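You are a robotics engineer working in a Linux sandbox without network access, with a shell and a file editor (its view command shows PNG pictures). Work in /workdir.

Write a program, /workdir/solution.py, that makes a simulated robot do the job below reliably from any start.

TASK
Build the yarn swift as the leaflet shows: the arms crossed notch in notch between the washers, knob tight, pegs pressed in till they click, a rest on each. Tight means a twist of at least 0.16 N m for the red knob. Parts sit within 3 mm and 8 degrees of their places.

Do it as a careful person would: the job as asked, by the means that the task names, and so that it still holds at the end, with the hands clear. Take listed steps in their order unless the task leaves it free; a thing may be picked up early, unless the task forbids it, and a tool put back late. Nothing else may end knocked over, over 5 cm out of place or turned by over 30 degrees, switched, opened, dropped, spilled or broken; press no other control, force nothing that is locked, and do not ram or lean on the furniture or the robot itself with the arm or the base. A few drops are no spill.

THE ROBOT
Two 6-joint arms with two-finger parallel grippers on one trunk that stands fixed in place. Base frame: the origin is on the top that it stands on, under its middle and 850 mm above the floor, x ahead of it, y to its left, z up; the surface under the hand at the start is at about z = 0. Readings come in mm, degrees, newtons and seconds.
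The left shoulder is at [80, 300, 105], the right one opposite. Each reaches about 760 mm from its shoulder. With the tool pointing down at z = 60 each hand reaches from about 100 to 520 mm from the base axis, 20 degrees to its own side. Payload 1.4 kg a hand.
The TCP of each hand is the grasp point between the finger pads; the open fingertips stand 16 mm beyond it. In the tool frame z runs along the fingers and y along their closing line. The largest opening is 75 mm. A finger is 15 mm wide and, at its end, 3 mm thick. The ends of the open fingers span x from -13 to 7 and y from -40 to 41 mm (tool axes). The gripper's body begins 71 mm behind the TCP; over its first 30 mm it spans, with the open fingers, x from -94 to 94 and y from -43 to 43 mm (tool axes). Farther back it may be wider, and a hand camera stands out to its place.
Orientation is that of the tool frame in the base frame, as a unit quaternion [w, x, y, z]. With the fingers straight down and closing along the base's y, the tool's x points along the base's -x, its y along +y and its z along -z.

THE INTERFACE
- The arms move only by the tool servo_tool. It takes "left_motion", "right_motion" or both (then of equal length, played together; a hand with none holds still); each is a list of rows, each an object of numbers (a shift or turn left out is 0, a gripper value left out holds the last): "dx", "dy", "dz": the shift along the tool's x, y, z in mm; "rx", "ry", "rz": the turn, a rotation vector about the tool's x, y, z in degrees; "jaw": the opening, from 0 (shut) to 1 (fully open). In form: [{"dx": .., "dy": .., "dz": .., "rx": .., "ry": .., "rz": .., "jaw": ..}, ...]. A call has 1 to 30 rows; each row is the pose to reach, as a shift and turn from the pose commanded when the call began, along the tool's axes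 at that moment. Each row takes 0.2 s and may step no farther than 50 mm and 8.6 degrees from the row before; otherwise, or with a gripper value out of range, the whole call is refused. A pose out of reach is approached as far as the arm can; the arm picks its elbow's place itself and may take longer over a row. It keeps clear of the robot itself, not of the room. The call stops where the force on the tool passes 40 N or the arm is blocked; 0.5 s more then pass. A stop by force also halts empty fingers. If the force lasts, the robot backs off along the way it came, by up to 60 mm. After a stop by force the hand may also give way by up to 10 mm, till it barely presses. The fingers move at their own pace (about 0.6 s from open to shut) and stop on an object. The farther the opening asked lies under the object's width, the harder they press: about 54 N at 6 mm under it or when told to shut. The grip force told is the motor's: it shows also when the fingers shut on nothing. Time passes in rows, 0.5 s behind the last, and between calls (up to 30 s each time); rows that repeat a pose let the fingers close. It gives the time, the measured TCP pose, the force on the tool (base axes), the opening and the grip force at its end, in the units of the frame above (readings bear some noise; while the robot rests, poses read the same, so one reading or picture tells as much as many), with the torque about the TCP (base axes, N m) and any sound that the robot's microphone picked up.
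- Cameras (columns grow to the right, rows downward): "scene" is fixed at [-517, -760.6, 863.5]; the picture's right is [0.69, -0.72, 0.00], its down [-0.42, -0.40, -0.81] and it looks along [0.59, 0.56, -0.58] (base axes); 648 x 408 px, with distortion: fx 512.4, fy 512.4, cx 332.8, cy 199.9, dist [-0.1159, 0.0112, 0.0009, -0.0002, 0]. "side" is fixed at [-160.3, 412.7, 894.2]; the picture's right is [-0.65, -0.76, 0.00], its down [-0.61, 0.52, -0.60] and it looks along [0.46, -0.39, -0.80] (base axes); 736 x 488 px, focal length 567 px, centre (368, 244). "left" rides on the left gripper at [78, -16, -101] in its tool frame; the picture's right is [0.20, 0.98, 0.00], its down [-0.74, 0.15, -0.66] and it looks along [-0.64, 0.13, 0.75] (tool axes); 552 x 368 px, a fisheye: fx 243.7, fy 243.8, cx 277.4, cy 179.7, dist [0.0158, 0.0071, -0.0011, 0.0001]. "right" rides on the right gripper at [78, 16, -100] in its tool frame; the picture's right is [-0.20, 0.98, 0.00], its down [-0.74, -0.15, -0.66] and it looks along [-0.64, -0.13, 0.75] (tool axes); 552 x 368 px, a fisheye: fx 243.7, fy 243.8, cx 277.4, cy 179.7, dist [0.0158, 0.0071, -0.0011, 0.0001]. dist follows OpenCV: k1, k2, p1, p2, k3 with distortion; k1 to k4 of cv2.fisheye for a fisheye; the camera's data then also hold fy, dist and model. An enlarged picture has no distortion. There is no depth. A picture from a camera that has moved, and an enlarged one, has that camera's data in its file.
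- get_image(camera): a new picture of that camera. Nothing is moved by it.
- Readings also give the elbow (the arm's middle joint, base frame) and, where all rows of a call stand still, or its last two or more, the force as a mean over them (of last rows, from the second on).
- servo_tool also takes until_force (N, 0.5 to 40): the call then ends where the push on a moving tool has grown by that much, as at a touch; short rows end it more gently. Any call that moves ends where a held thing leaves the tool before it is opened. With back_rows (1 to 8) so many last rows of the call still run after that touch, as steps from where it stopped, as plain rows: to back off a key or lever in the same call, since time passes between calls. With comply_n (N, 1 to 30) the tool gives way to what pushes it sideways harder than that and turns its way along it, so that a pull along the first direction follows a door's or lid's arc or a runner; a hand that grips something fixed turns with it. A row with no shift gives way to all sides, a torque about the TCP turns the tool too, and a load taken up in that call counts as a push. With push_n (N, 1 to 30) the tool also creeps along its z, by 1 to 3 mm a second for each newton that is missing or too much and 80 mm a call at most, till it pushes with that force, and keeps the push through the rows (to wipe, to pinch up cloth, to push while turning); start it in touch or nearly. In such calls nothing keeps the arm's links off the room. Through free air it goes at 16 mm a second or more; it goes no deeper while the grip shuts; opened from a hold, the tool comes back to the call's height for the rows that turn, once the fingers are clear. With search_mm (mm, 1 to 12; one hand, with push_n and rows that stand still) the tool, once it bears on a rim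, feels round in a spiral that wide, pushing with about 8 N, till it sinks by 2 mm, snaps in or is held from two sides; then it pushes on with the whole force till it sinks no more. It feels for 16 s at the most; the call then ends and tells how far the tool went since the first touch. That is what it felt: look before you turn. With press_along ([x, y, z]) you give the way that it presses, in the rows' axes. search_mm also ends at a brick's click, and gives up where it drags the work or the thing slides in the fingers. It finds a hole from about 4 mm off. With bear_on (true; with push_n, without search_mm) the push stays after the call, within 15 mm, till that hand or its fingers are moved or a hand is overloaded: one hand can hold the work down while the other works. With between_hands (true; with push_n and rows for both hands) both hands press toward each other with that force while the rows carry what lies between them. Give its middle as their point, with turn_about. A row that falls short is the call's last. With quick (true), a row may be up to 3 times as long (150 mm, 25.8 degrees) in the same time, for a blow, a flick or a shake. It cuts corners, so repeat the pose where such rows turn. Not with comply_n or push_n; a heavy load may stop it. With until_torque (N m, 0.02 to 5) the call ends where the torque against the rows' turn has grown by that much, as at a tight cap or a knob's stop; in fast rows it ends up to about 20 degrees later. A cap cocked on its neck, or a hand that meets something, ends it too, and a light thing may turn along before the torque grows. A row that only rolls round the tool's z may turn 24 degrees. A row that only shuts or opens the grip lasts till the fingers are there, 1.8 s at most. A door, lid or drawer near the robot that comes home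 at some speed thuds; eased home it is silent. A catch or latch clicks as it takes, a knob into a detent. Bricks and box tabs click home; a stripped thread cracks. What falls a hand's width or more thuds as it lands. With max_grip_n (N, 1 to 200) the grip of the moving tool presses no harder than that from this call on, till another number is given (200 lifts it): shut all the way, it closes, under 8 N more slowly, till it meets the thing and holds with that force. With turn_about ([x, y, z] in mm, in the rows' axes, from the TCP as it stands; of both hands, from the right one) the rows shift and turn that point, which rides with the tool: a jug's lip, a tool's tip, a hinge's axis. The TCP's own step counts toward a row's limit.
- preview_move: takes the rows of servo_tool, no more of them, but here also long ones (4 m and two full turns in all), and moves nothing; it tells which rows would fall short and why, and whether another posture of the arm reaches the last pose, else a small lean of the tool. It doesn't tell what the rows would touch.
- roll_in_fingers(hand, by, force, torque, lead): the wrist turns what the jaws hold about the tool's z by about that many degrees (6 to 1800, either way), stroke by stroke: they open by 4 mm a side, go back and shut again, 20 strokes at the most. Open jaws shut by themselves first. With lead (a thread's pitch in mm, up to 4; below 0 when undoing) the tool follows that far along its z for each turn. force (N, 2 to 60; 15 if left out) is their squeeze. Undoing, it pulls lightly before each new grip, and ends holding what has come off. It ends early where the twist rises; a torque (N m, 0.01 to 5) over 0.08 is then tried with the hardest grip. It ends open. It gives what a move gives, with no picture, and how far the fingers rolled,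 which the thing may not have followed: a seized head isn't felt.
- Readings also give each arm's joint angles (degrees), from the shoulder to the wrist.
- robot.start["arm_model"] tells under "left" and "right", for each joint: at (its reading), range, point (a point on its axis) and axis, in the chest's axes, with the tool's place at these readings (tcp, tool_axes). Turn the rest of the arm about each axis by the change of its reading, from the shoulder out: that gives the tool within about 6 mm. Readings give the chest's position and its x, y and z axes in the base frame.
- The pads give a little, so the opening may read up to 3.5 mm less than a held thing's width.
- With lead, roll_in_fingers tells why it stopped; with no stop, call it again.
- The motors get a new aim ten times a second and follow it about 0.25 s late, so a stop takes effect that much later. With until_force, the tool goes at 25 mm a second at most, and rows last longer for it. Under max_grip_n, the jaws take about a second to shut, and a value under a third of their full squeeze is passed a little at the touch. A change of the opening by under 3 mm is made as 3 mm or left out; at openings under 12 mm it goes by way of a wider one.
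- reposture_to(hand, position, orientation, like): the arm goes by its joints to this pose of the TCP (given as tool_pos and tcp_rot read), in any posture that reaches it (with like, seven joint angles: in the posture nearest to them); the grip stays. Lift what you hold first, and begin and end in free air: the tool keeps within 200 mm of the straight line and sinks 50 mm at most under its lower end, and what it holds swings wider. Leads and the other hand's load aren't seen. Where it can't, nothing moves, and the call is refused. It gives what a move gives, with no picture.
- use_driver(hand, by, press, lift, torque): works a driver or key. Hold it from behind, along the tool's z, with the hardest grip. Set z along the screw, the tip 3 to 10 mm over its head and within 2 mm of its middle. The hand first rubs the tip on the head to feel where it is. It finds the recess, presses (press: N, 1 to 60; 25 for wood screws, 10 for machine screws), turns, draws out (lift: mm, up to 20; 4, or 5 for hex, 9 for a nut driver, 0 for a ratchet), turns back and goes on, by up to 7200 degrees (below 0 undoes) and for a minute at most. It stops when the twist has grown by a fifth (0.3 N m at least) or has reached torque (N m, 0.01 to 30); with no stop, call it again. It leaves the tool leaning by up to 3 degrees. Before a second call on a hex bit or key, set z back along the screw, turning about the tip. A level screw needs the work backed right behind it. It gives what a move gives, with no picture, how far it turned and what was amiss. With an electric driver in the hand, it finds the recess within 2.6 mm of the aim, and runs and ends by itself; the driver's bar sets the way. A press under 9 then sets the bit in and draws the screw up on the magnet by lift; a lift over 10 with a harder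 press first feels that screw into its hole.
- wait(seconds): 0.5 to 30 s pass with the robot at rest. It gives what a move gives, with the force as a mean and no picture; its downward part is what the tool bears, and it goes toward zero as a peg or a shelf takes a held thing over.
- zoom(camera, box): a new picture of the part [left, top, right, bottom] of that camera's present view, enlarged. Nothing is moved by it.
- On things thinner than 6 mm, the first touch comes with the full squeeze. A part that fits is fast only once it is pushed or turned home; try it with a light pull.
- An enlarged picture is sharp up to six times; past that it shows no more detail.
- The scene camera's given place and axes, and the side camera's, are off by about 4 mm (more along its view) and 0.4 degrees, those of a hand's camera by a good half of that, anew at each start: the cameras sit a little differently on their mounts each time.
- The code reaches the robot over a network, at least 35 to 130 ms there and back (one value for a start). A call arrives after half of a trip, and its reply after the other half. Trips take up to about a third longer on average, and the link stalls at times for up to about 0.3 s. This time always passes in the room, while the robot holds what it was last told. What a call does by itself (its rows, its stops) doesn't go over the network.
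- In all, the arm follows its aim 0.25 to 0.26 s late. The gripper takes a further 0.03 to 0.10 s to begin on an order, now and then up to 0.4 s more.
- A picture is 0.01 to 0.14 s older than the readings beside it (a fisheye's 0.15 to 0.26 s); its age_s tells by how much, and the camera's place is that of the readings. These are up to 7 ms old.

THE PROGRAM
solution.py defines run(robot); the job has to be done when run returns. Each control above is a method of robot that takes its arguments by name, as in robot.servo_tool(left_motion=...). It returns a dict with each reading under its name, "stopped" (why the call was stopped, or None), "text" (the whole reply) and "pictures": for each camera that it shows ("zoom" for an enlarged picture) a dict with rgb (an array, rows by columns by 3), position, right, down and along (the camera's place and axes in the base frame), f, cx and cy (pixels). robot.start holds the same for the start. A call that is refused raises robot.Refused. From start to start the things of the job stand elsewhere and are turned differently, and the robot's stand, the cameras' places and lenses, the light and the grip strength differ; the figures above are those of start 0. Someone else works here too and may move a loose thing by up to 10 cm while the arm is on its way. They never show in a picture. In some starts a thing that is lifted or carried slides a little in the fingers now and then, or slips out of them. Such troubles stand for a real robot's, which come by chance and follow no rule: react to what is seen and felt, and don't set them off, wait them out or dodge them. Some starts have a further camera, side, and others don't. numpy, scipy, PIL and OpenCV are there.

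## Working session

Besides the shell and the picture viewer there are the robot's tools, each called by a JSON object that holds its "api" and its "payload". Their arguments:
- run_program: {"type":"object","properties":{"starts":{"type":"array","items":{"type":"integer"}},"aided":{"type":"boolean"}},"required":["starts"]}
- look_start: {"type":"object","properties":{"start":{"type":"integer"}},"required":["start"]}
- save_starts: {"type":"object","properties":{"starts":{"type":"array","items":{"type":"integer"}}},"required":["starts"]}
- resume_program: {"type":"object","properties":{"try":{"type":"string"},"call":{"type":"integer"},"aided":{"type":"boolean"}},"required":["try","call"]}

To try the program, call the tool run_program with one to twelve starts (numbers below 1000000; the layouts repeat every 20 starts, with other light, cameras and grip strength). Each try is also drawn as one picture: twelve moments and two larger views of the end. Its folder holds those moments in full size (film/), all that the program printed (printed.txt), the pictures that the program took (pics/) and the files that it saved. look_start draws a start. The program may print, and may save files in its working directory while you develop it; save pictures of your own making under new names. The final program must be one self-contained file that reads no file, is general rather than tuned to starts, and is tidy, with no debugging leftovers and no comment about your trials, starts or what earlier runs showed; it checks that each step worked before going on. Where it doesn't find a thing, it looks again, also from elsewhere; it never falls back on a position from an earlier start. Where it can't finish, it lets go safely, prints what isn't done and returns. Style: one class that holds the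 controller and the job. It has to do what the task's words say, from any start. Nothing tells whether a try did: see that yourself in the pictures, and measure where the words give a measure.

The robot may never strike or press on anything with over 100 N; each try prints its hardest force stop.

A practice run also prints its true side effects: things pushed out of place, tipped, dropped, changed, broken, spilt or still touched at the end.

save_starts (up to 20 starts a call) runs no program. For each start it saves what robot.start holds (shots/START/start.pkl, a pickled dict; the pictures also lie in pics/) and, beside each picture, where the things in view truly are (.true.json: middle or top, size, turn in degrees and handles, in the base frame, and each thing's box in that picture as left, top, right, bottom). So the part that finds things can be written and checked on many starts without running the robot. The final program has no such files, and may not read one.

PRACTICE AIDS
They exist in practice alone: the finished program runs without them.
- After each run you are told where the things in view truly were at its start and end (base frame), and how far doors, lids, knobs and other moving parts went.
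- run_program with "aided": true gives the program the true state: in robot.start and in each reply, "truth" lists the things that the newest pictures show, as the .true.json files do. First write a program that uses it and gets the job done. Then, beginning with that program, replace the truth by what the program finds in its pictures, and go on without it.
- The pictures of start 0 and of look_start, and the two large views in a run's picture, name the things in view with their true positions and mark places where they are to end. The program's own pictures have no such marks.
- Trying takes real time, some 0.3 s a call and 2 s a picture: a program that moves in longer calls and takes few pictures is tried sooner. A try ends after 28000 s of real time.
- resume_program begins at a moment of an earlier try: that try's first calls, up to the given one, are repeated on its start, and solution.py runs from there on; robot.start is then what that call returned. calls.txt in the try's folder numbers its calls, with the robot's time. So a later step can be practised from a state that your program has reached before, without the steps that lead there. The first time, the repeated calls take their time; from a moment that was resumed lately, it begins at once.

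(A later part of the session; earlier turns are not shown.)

{"api": "run_program", "payload": {"starts": [0]}}

```text
start 0: the program ran to its end; ended at 63 s after 71 calls; force stops 0; side effects: none; picture: runs/003_start0/film.png
truly, at the start (base frame, mm): swift base middle [285.0, -20.0, 50.0], turned 0.0 degrees; dark swift arm middle [320.0, 285.0, 17.0], turned -90.0 degrees; nylon washer middle [251.0, 373.0, 13.0], turned -90.0 degrees; yarn rest middle [265.0, -226.0, 16.0], turned -90.0 degrees; yarn rest middle [265.0, -290.0, 16.0], turned -90.0 degrees; pale swift arm middle [395.0, 285.0, 17.0], turned -90.0 degrees; nylon washer middle [254.0, 288.0, 13.0], turned -18.0 degrees; yarn rest middle [265.0, -354.0, 16.0], turned -90.0 degrees; yarn rest middle [258.0, -409.0, 16.0], turned -15.0 degrees; swift peg middle [345.0, -226.0, 67.0], turned -90.0 degrees; swift peg middle [345.0, -290.0, 67.0], turned -90.0 degrees; swift peg middle [345.0, -354.0, 67.0], turned -90.0 degrees; swift peg middle [345.0, -418.0, 67.0], turned -90.0 degrees; red knob middle [235.0, 195.0, 20.0], turned -90.0 degrees; peg board middle [305.0, -322.0, 14.0], turned -90.0 degrees; arm board middle [305.0, 285.0, 4.0], turned -90.0 degrees
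truly, at the end (base frame, mm): swift base middle [285.0, -20.0, 50.0], turned 0.0 degrees; dark swift arm middle [320.0, 285.0, 17.0], turned -90.0 degrees; nylon washer middle [251.0, 373.0, 13.0], turned -90.0 degrees; yarn rest middle [265.0, -226.0, 16.0], turned -90.0 degrees; yarn rest middle [265.0, -290.0, 16.0], turned -90.0 degrees; pale swift arm middle [395.0, 285.0, 17.0], turned -90.0 degrees; nylon washer middle [254.0, 288.0, 13.0], turned -18.0 degrees; yarn rest middle [265.0, -354.0, 16.0], turned -90.0 degrees; yarn rest middle [258.0, -409.0, 16.0], turned -15.0 degrees; swift peg middle [345.0, -226.0, 67.0], turned -90.0 degrees; swift peg middle [345.0, -290.0, 67.0], turned -90.0 degrees; swift peg middle [345.0, -354.0, 67.0], turned -90.0 degrees; swift peg middle [345.0, -418.0, 67.0], turned -90.0 degrees; red knob middle [235.0, 195.0, 20.0], turned -90.0 degrees; arm board middle [305.0, 285.0, 4.0], turned -90.0 degrees; peg board middle [305.0, -322.0, 14.0], turned -90.0 degrees
truly, parts that move: label printer power switch turns from -7 (shut) to 7 (open) degrees: -7 at the start, -7 to -7 on the way, -7 at the end
  0.6 -3.7] rot [0.6 0.1 0.9] F [-1.9, -2.1, -2.0] stop None []
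left cmd [250 250  90] err [-2.8  3.4 -5.2] rot [ 0.4 -0.1  1.3] F [-3.8, 0.9, -2.1] stop None []
left cmd [320 270  80] err [-7.3 -0.7 -4.3] rot [0.6 0.7 0.2] F [-4.0, -0.6, -2.0] stop None []
left cmd [320 270  80] err [-4.6 -0.4 -2.1] rot [-1.   0.3 -0.5] F [-3.6, 3.2, -1.8] stop None []
left cmd [300 290 100] err [-2.2 -2.1 -3.9] rot [-0.3  0.3 -1.4] F [-3.1, -0.6, -1.2] stop None []
left cmd [300 290 100] err [ 0.8 -0.1  0.5] rot [-0.6  0.8 -0.8] F [4.0, 0.0, 3.1] stop None []
left cmd [250 400 150] err [-1.4 -0.1 -1. ] rot [-0.3  1.2  1.4] F [1.5, -0.8, 1.3] stop None []
left cmd [260 200 160] err [-1.2  0.4 -1.7] rot [-0.3 -0.2 -0.2] F [-1.7, 2.4, -3.1] stop None []
left cmd [260  60 160] err [-1.9  7.9 -2.9] rot [1.  0.5 1.2] F [-2.6, 3.8, -3.7] stop None []
left cmd [285 -20 160] err [0.3 3.2 0.7] rot [-0.6 -0.6  1.1] F [-3.6, 5.0, -3.8] stop None []
left cmd [285 -20 130] err [-1.1  4.   6.6] rot [ 0.1 -0.1  1. ] F [1.5, -0.9, 3.0] stop None []
left cmd [285 -20 130] err [0.6 1.3 2.2] rot [-0.7 -0.9  0.5] F [-4.4, 5.6, -3.8] stop None []
left cmd [285 -20 135] err [-0.8  0.  -5.1] rot [1.6 0.5 1. ] F [3.5, -4.4, 2.0] stop None []
left cmd [285 -20 135] err [-0.5  1.1  0.7] rot [-0.7 -0.1 -0.8] F [-2.0, 5.0, -3.3] stop None []
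left cmd [260  60 160] err [ 4.6 -5.6  0.1] rot [-0.4 -0.7  1.1] F [1.3, -3.9, 2.6] stop None []
left cmd [260 250 160] err [ 3.9 -2.2  0.1] rot [ 0.1 -1.2  0.2] F [2.3, -2.9, 2.2] stop None []
right cmd [ 330 -290  170] err [-1.4 -0.6  0.9] rot [0.5 1.  0.3] F [2.8, -0.6, 1.4] stop None []
right cmd [ 260 -290  170] err [ 5.  -1.   3.5] rot [ 0.4 -0.9  0.2] F [3.2, -0.8, 2.4] stop None []
right cmd [ 260 -320  150] err [-1.9 -2.2  2. ] rot [-0.3  0.9 -0.6] F [2.4, 0.8, 2.4] stop None []
right cmd [ 260 -200  170] err [-3.7 -0.9 -3.5] rot [ 0.5 -0.1  0.5] F [-2.6, -2.2, -3.7] stop None []
right cmd [285 -20 160] err [-3.5 -7.2 -1.4] rot [-0.9  0.5 -1.2] F [-2.8, -3.9, -3.6] stop None []
right cmd [285 -20 130] err [1. 0. 2.] rot [ 0.3 -1.1 -0.5] F [-4.7, -5.6, -2.6] stop None []
right cmd [285 -20 130] err [-0.4  0.5 -5.6] rot [-1.3  0.5  1.3] F [5.0, 5.3, 2.1] stop None []
right cmd [285 -20 130] err [ 2.6 -1.9 -5. ] rot [-1.2  0.1 -1.4] F [4.3, 5.6, 2.7] stop None []
right cmd [285 -20 135] err [-3.1  0.2 -1.9] rot [-1.   0.8  1.4] F [3.5, 3.8, 2.0] stop None []
right cmd [ 260 -200  170] err [-0.3  2.3 -6.4] rot [0.  0.8 0. ] F [-1.1, 0.2, -2.5] stop None []
```

```bash
cd /workdir; ls runs/003_start0 runs/003_start0/pics | head -20; cat > dev/mont.py <<'EOF'
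import sys,cv2,numpy as np
def mont(ims,cols,out,size=None,labels=None):
    if size is None: size=(ims[0].shape[1],ims[0].shape[0])
    o=[]
    for i,im in enumerate(ims):
        s=min(size[0]/im.shape[1],size[1]/im.shape[0])
        r=cv2.resize(im,None,fx=s,fy=s,interpolation=cv2.INTER_AREA if s<1 else cv2.INTER_CUBIC) if s!=1 else im
        c=np.zeros((size[1],size[0],3),np.uint8); r=r[:size[1],:size[0]]; c[:r.shape[0],:r.shape[1]]=r
        if labels: cv2.putText(c,str(labels[i]),(4,16),0,0.55,(0,255,255),1,cv2.LINE_AA)
        o.append(c)
    while len(o)%cols: o.append(np.zeros_like(o[0]))
    cv2.imwrite(out,np.vstack([np.hstack(o[i:i+cols]) for i in range(0,len(o),cols)]))
if __name__=='__main__':
    out,cols,w,h=sys.argv[1],int(sys.argv[2]),int(sys.argv[3]),int(sys.argv[4])
    fs=sys.argv[5:]
    mont([cv2.imread(f) for f in fs],cols,out,(w,h),[f.split('/')[-1][:-4] for f in fs])
EOF
cd runs/003_start0/pics; python3 /workdir/dev/mont.py /tmp/a.png 3 552 368 $(ls 0[0-2]*_left.png | sed -n 2,13p); python3 /workdir/dev/mont.py /tmp/b.png 2 736 488 025_zoom.png 026_zoom.png 027_zoom.png 028_zoom.png
```

```text
runs/003_start0:
calls.txt
film
film.png
log.pkl
pics
printed.txt
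solution.py

runs/003_start0/pics:
000_left.json
000_left.png
000_right.json
000_right.png
000_scene.json
000_scene.png
000_side.json
000_side.png
002_left.json
002_left.png[ WARN:0@0.007] global loadsave.cpp:275 findDecoder imread_('025_zoom.png'): can't open/read file: check file path/integrity
[ WARN:0@0.007] global loadsave.cpp:275 findDecoder imread_('026_zoom.png'): can't open/read file: check file path/integrity
[ WARN:0@0.007] global loadsave.cpp:275 findDecoder imread_('027_zoom.png'): can't open/read file: check file path/integrity
Traceback (most recent call last):
  File "/workdir/dev/mont.py", line 16, in <module>
    mont([cv2.imread(f) for f in fs],cols,out,(w,h),[f.split('/')[-1][:-4] for f in fs])
    ~~~~^^^^^^^^^^^^^^^^^^^^^^^^^^^^^^^^^^^^^^^^^^^^^^^^^^^^^^^^^^^^^^^^^^^^^^^^^^^^^^^^
  File "/workdir/dev/mont.py", line 6, in mont
    s=min(size[0]/im.shape[1],size[1]/im.shape[0])
                  ^^^^^^^^
AttributeError: 'NoneType' object has no attribute 'shape'
```

View /tmp/a.png

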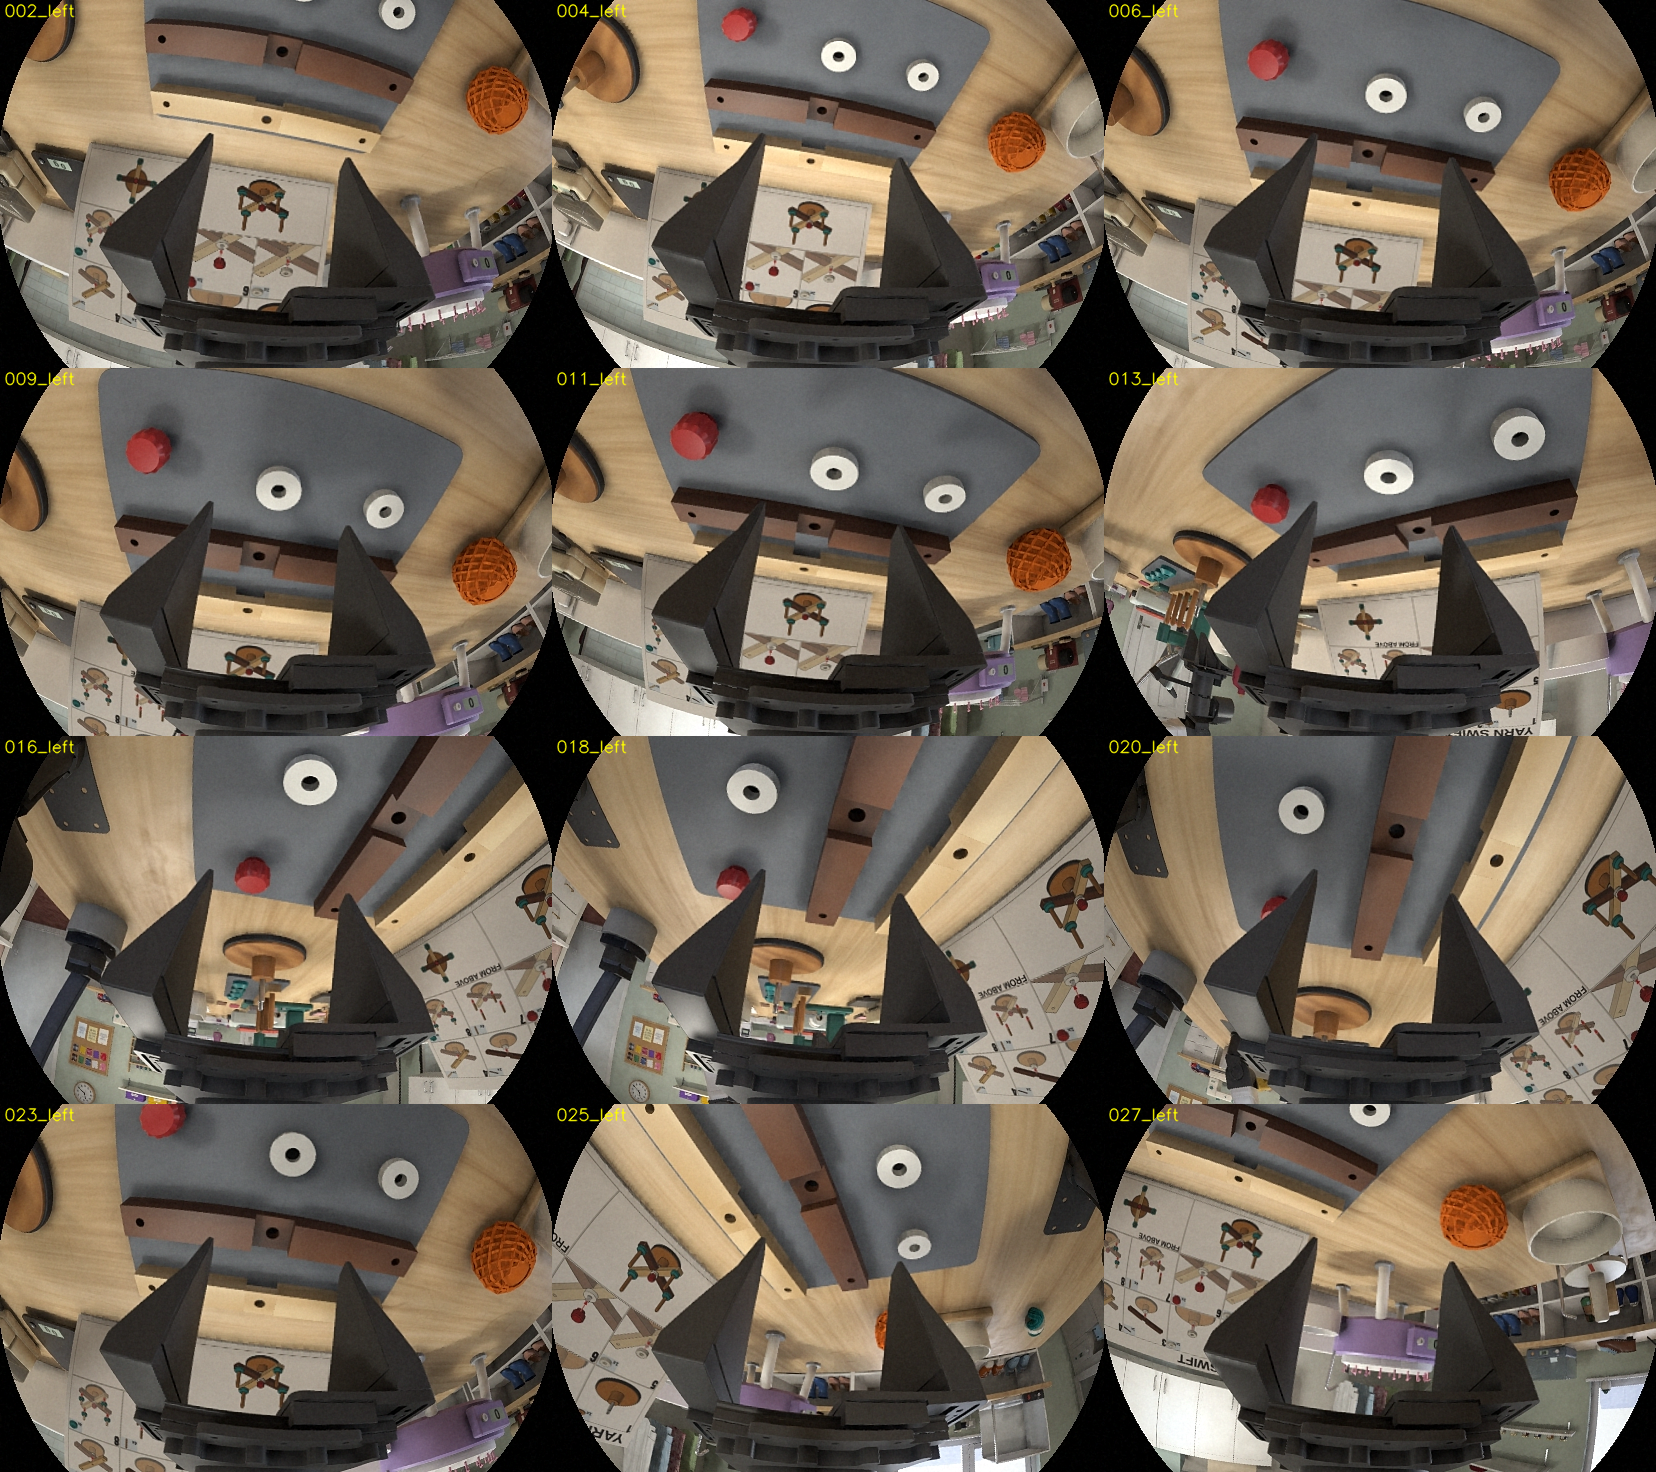

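View /tmp/b.png

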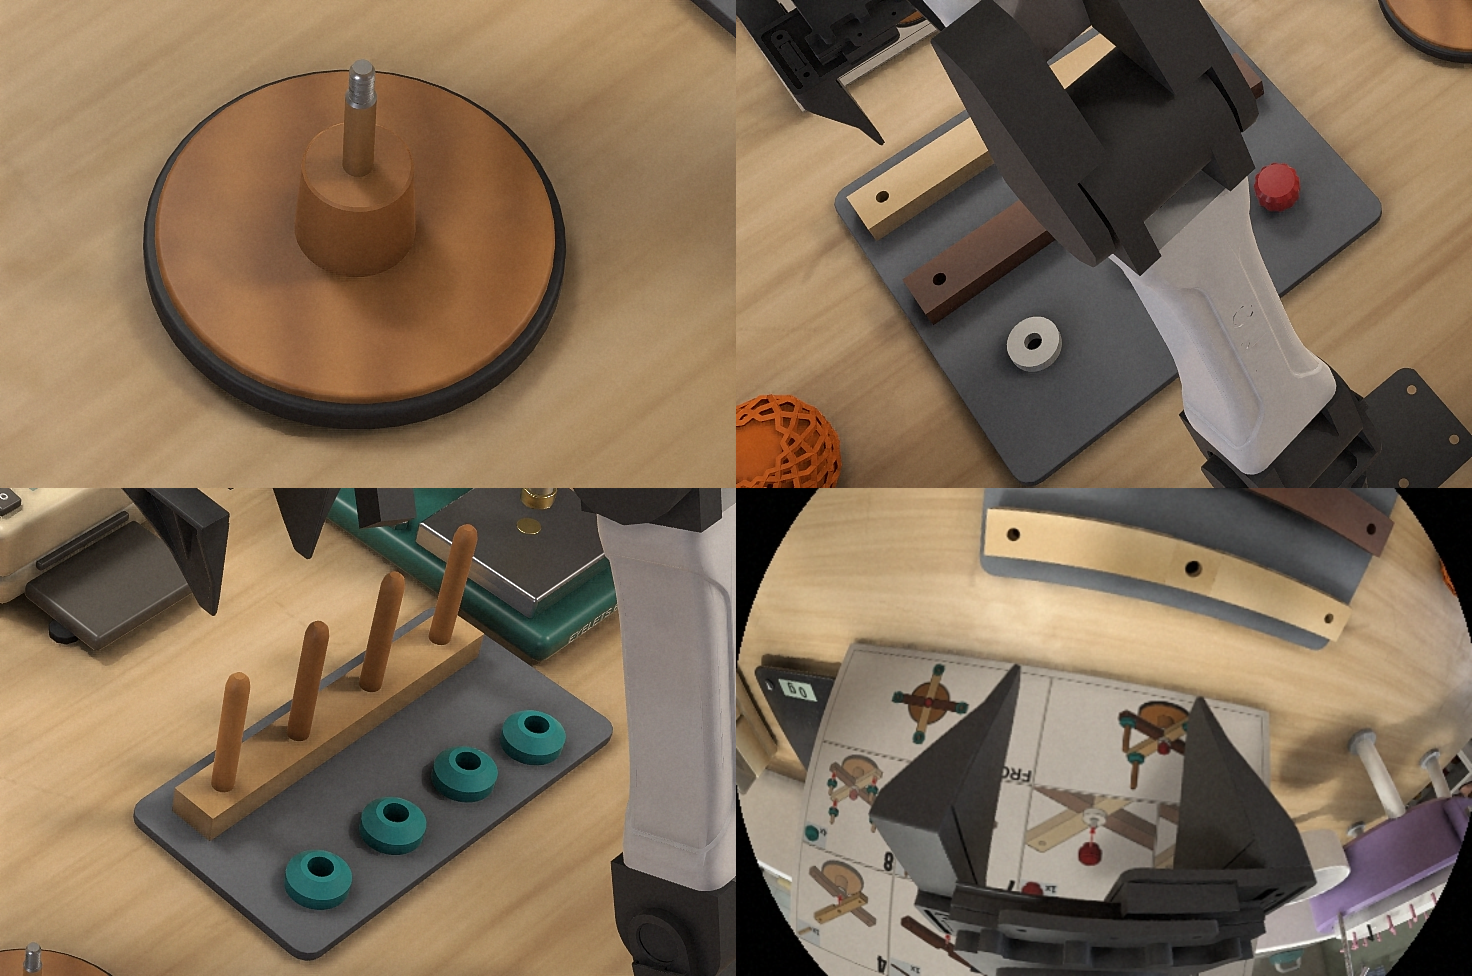

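```bash
cd /workdir/runs/003_start0/pics; ls *.png | tr '\n' ' '; python3 /workdir/dev/mont.py /tmp/b.png 2 736 488 $(ls *zoom.png | head -4);  python3 /workdir/dev/mont.py /tmp/a.png 3 552 368 $(ls 0[3-9]*.png | sed -n '6,100p' | head -24 | awk 'NR==1||NR==2||NR==3||NR==4||NR==5||NR==7||NR==11||NR==12||NR==13||NR==14||NR==18||NR==19')
```

```text
000_left.png 000_right.png 000_scene.png 000_side.png 002_left.png 004_left.png 006_left.png 009_left.png 011_left.png 013_left.png 016_left.png 018_left.png 020_left.png 023_left.png 025_left.png 027_left.png 028_zoom.png 029_zoom.png 030_zoom.png 032_zoom.png 034_left.png 036_left.png 039_left.png 040_zoom.png 042_left.png 043_zoom.png 045_left.png 047_left.png 050_left.png 052_left.png 054_left.png 057_right.png 059_right.png 061_right.png 062_zoom.png 065_right.png 067_right.png 068_zoom.png 070_right.png 071_zoom.png 074_right.png 076_right.png 079_right.png 081_right.png 
```

View /tmp/b.png

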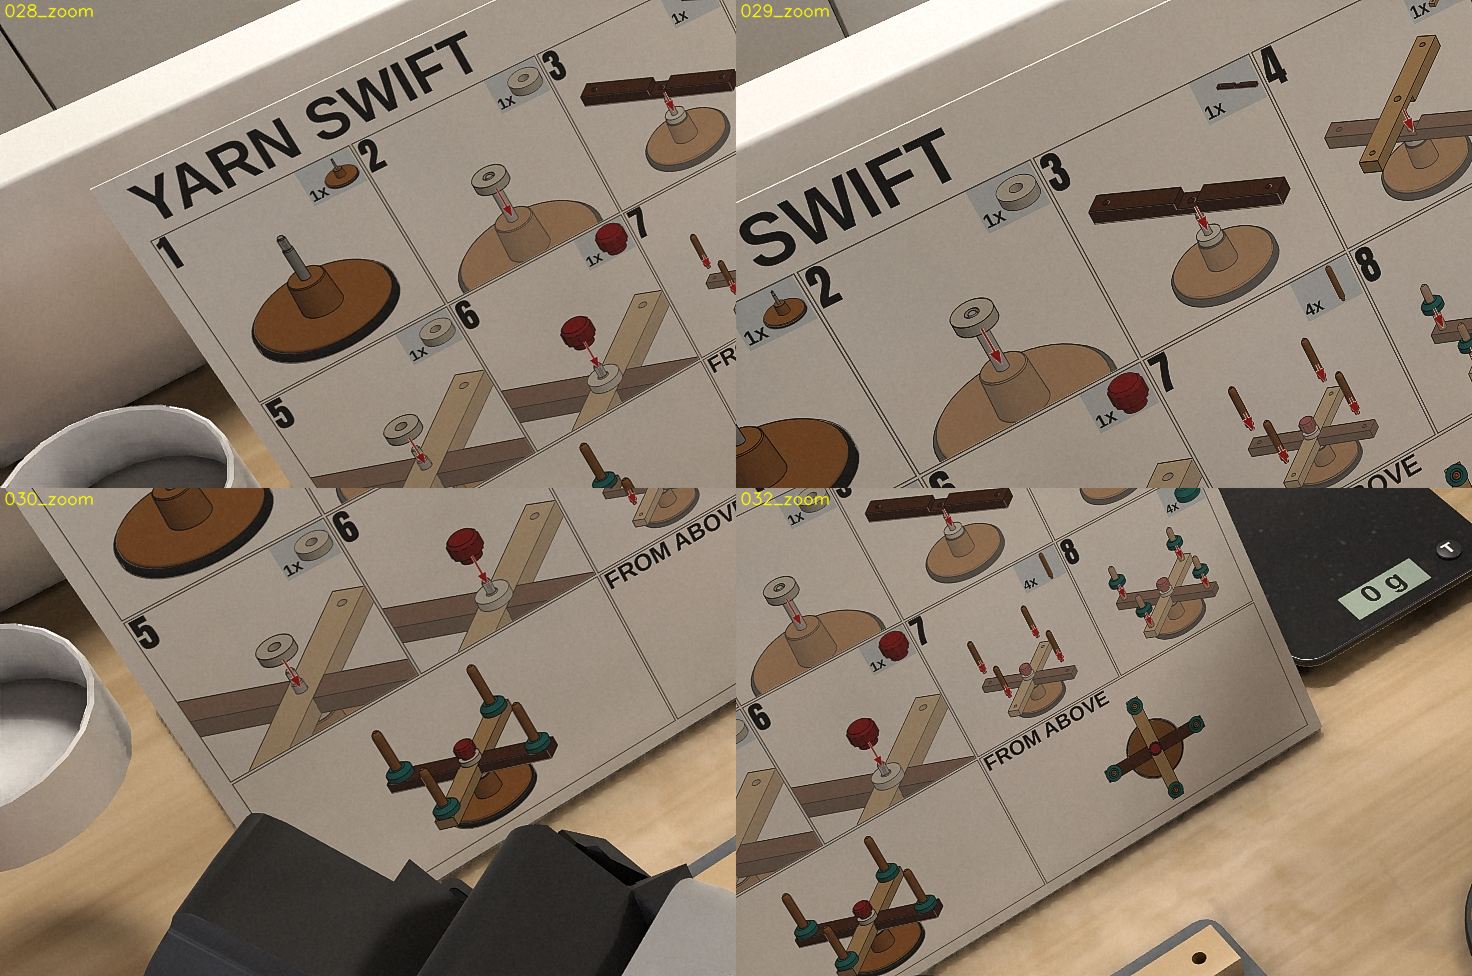

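View /tmp/a.png

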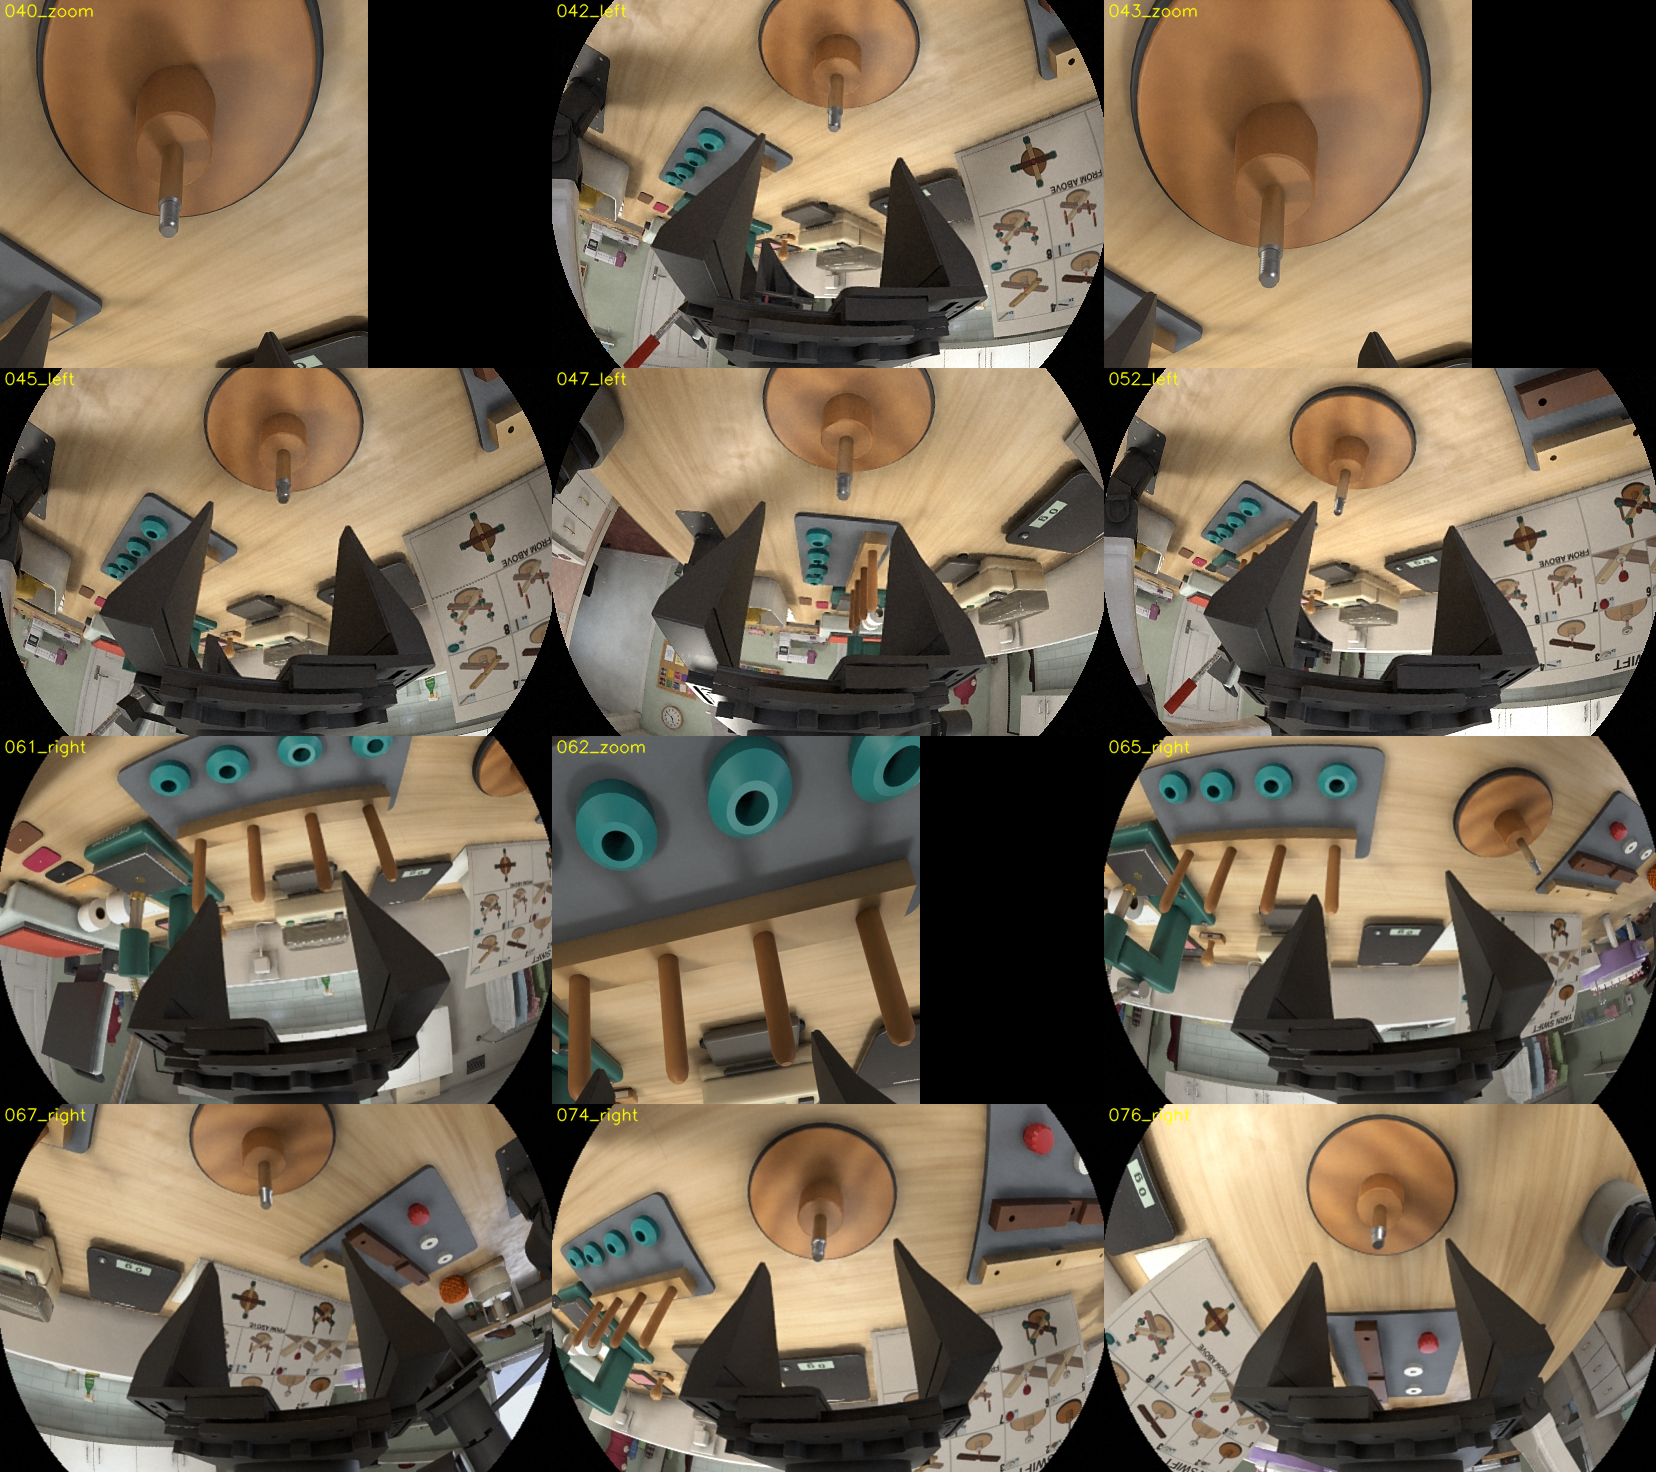

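```bash
cd /workdir; cat > dev/vis.py <<'EOF'
from common import *
from scipy.optimize import least_squares
def rv2R(v): return cv2.Rodrigues(np.asarray(v,float))[0]
class Cam:
    def __init__(s,p):
        s.rgb=p.get('rgb'); s.pos=np.array(p['position'],float)
        U,_,V=np.linalg.svd(np.array([p['right'],p['down'],p['along']],float).T); s.R=U@V
        s.f=np.array([p['f'],p.get('fy',p['f'])]); s.c=np.array([p['cx'],p['cy']])
        s.model=p.get('model'); s.k=np.array(p.get('dist',[0]*5),float)
    def pc(s,X):
        X=np.atleast_2d(X); k=s.k
        if s.model=='fisheye':
            r=np.hypot(X[:,0],X[:,1])+1e-9; t=np.arctan2(r,X[:,2]); t2=t*t
            u=X[:,:2]*(t*(1+t2*(k[0]+t2*(k[1]+t2*(k[2]+t2*k[3]))))/r)[:,None]
        else:
            u=X[:,:2]/np.maximum(X[:,2:],1e-3)
            if s.model:
                x,y=u.T; r2=x*x+y*y; g=1+r2*(k[0]+r2*(k[1]+r2*k[4]))
                u=np.c_[x*g+2*k[2]*x*y+k[3]*(r2+2*x*x),y*g+k[2]*(r2+2*y*y)+2*k[3]*x*y]
        return u*s.f+s.c
    def proj(s,P,pos=None,R=None):
        return s.pc((np.atleast_2d(P)-(s.pos if pos is None else pos))@(s.R if R is None else R))
def circle(c,r,n=40,a0=0,a1=360):
    a=np.radians(a0+(a1-a0)*(np.arange(n)+.5)/n)
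    return np.array(c)+r*np.c_[np.cos(a),np.sin(a),0*a],np.c_[-np.sin(a),np.cos(a),0*a]
def line(a,b,n=20):
    a=np.array(a,float); b=np.array(b,float); t=(np.arange(n)+.5)/n
    return a+(b-a)*t[:,None],np.tile((b-a)/np.linalg.norm(b-a),(n,1))
def cat(L): return np.vstack([l[0] for l in L]),np.vstack([l[1] for l in L])
def prep(rgb,sig=0.7):
    return cv2.GaussianBlur(np.sqrt(rgb.astype(np.float32)+4)*16,(0,0),sig)
def profiles(img,u,nrm,rng,st=0.5):
    t=np.arange(-rng,rng+1e-6,st)
    m=(u[:,None]+nrm[:,None]*t[None,:,None]).astype(np.float32)
    return cv2.remap(img,m[...,0],m[...,1],cv2.INTER_LINEAR,borderMode=cv2.BORDER_REPLICATE),t
def normals(cam,P,T,pos=None,R=None):
    u=cam.proj(P,pos,R); d=cam.proj(P+T*.1,pos,R)-u; d/=np.linalg.norm(d,axis=1)[:,None]+1e-12
    return u,np.c_[d[:,1],-d[:,0]]
def find_edges(img,u,nrm,rng,thr=4):
    pr,t=profiles(img,u,nrm,rng+1)
    g=np.linalg.norm(pr[:,2:]-pr[:,:-2],axis=2); t=t[1:-1]
    pk=(g[:,1:-1]>=g[:,2:])&(g[:,1:-1]>g[:,:-2])
    sc=np.where(pk,np.minimum(g[:,1:-1],25)*np.exp(-.5*(t[1:-1]/(rng*.8))**2),0)
    i=sc.argmax(1)+1; n=np.arange(len(u)); a,b,c=g[n,i-1],g[n,i],g[n,i+1]
    off=t[i]+.5*.5*(a-c)/np.minimum(a-2*b+c,-1e-6)
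    H,W=img.shape[:2]
    ok=(sc.max(1)>thr)&(u[:,0]>2)&(u[:,0]<W-3)&(u[:,1]>2)&(u[:,1]<H-3)
    return off,ok
def draw(cam,P,pos=None,R=None,sc=2,im=None,col=(0,255,0)):
    if im is None: im=cv2.resize(cam.rgb[...,::-1],None,fx=sc,fy=sc,interpolation=cv2.INTER_CUBIC)
    for x,y in (cam.proj(P,pos,R)+.5)*sc-.5:
        if abs(x)<5000 and abs(y)<5000: cv2.circle(im,(int(round(x)),int(round(y))),1,col,-1)
    return im
EOF
cat > /tmp/e.py <<'EOF'
import sys; sys.path.insert(0,'/workdir/dev')
from vis import *; from mont import mont
log=pickle.load(open('/workdir/runs/003_start0/log.pkl','rb'))
def rect(x0,x1,y0,y1,z,m=0,n=25): return [line([x0+m,y0,z],[x1-m,y0,z],n),line([x1,y0+m,z],[x1,y1-m,z],n),line([x1-m,y1,z],[x0+m,y1,z],n),line([x0,y1-m,z],[x0,y0+m,z],n)]
L=rect(180,430,145,425,8,12)+[circle([251,373,17],16),circle([254,288,17],16)]
for x in (320,395): L+=[line([x-15,155,26],[x-15,268,26]),line([x-15,302,26],[x-15,415,26]),line([x+15,155,26],[x+15,268,26]),line([x+15,302,26],[x+15,415,26]),line([x-15,155,26],[x+15,155,26],8),line([x-15,415,26],[x+15,415,26],8)]
L+=[circle([285,-20,10],70,60)]+rect(230,380,-462,-182,8,12)+[circle([265,y,24],8,16) for y in(-226,-290,-354)]
P,T=cat(L)
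ims=[]
for e in log:
    cam=Cam(e['im']); h=e['h']; tcp=np.array(e['r'][h+'_tool_pos'])
    ims.append(draw(cam,P,sc=1))
mont(ims[:3]+ims[6:9]+ims[14:17]+ims[22:23]+ims[25:27],3,'/tmp/a.png')
EOF
python3 /tmp/e.py
```

```text
(no output)
```

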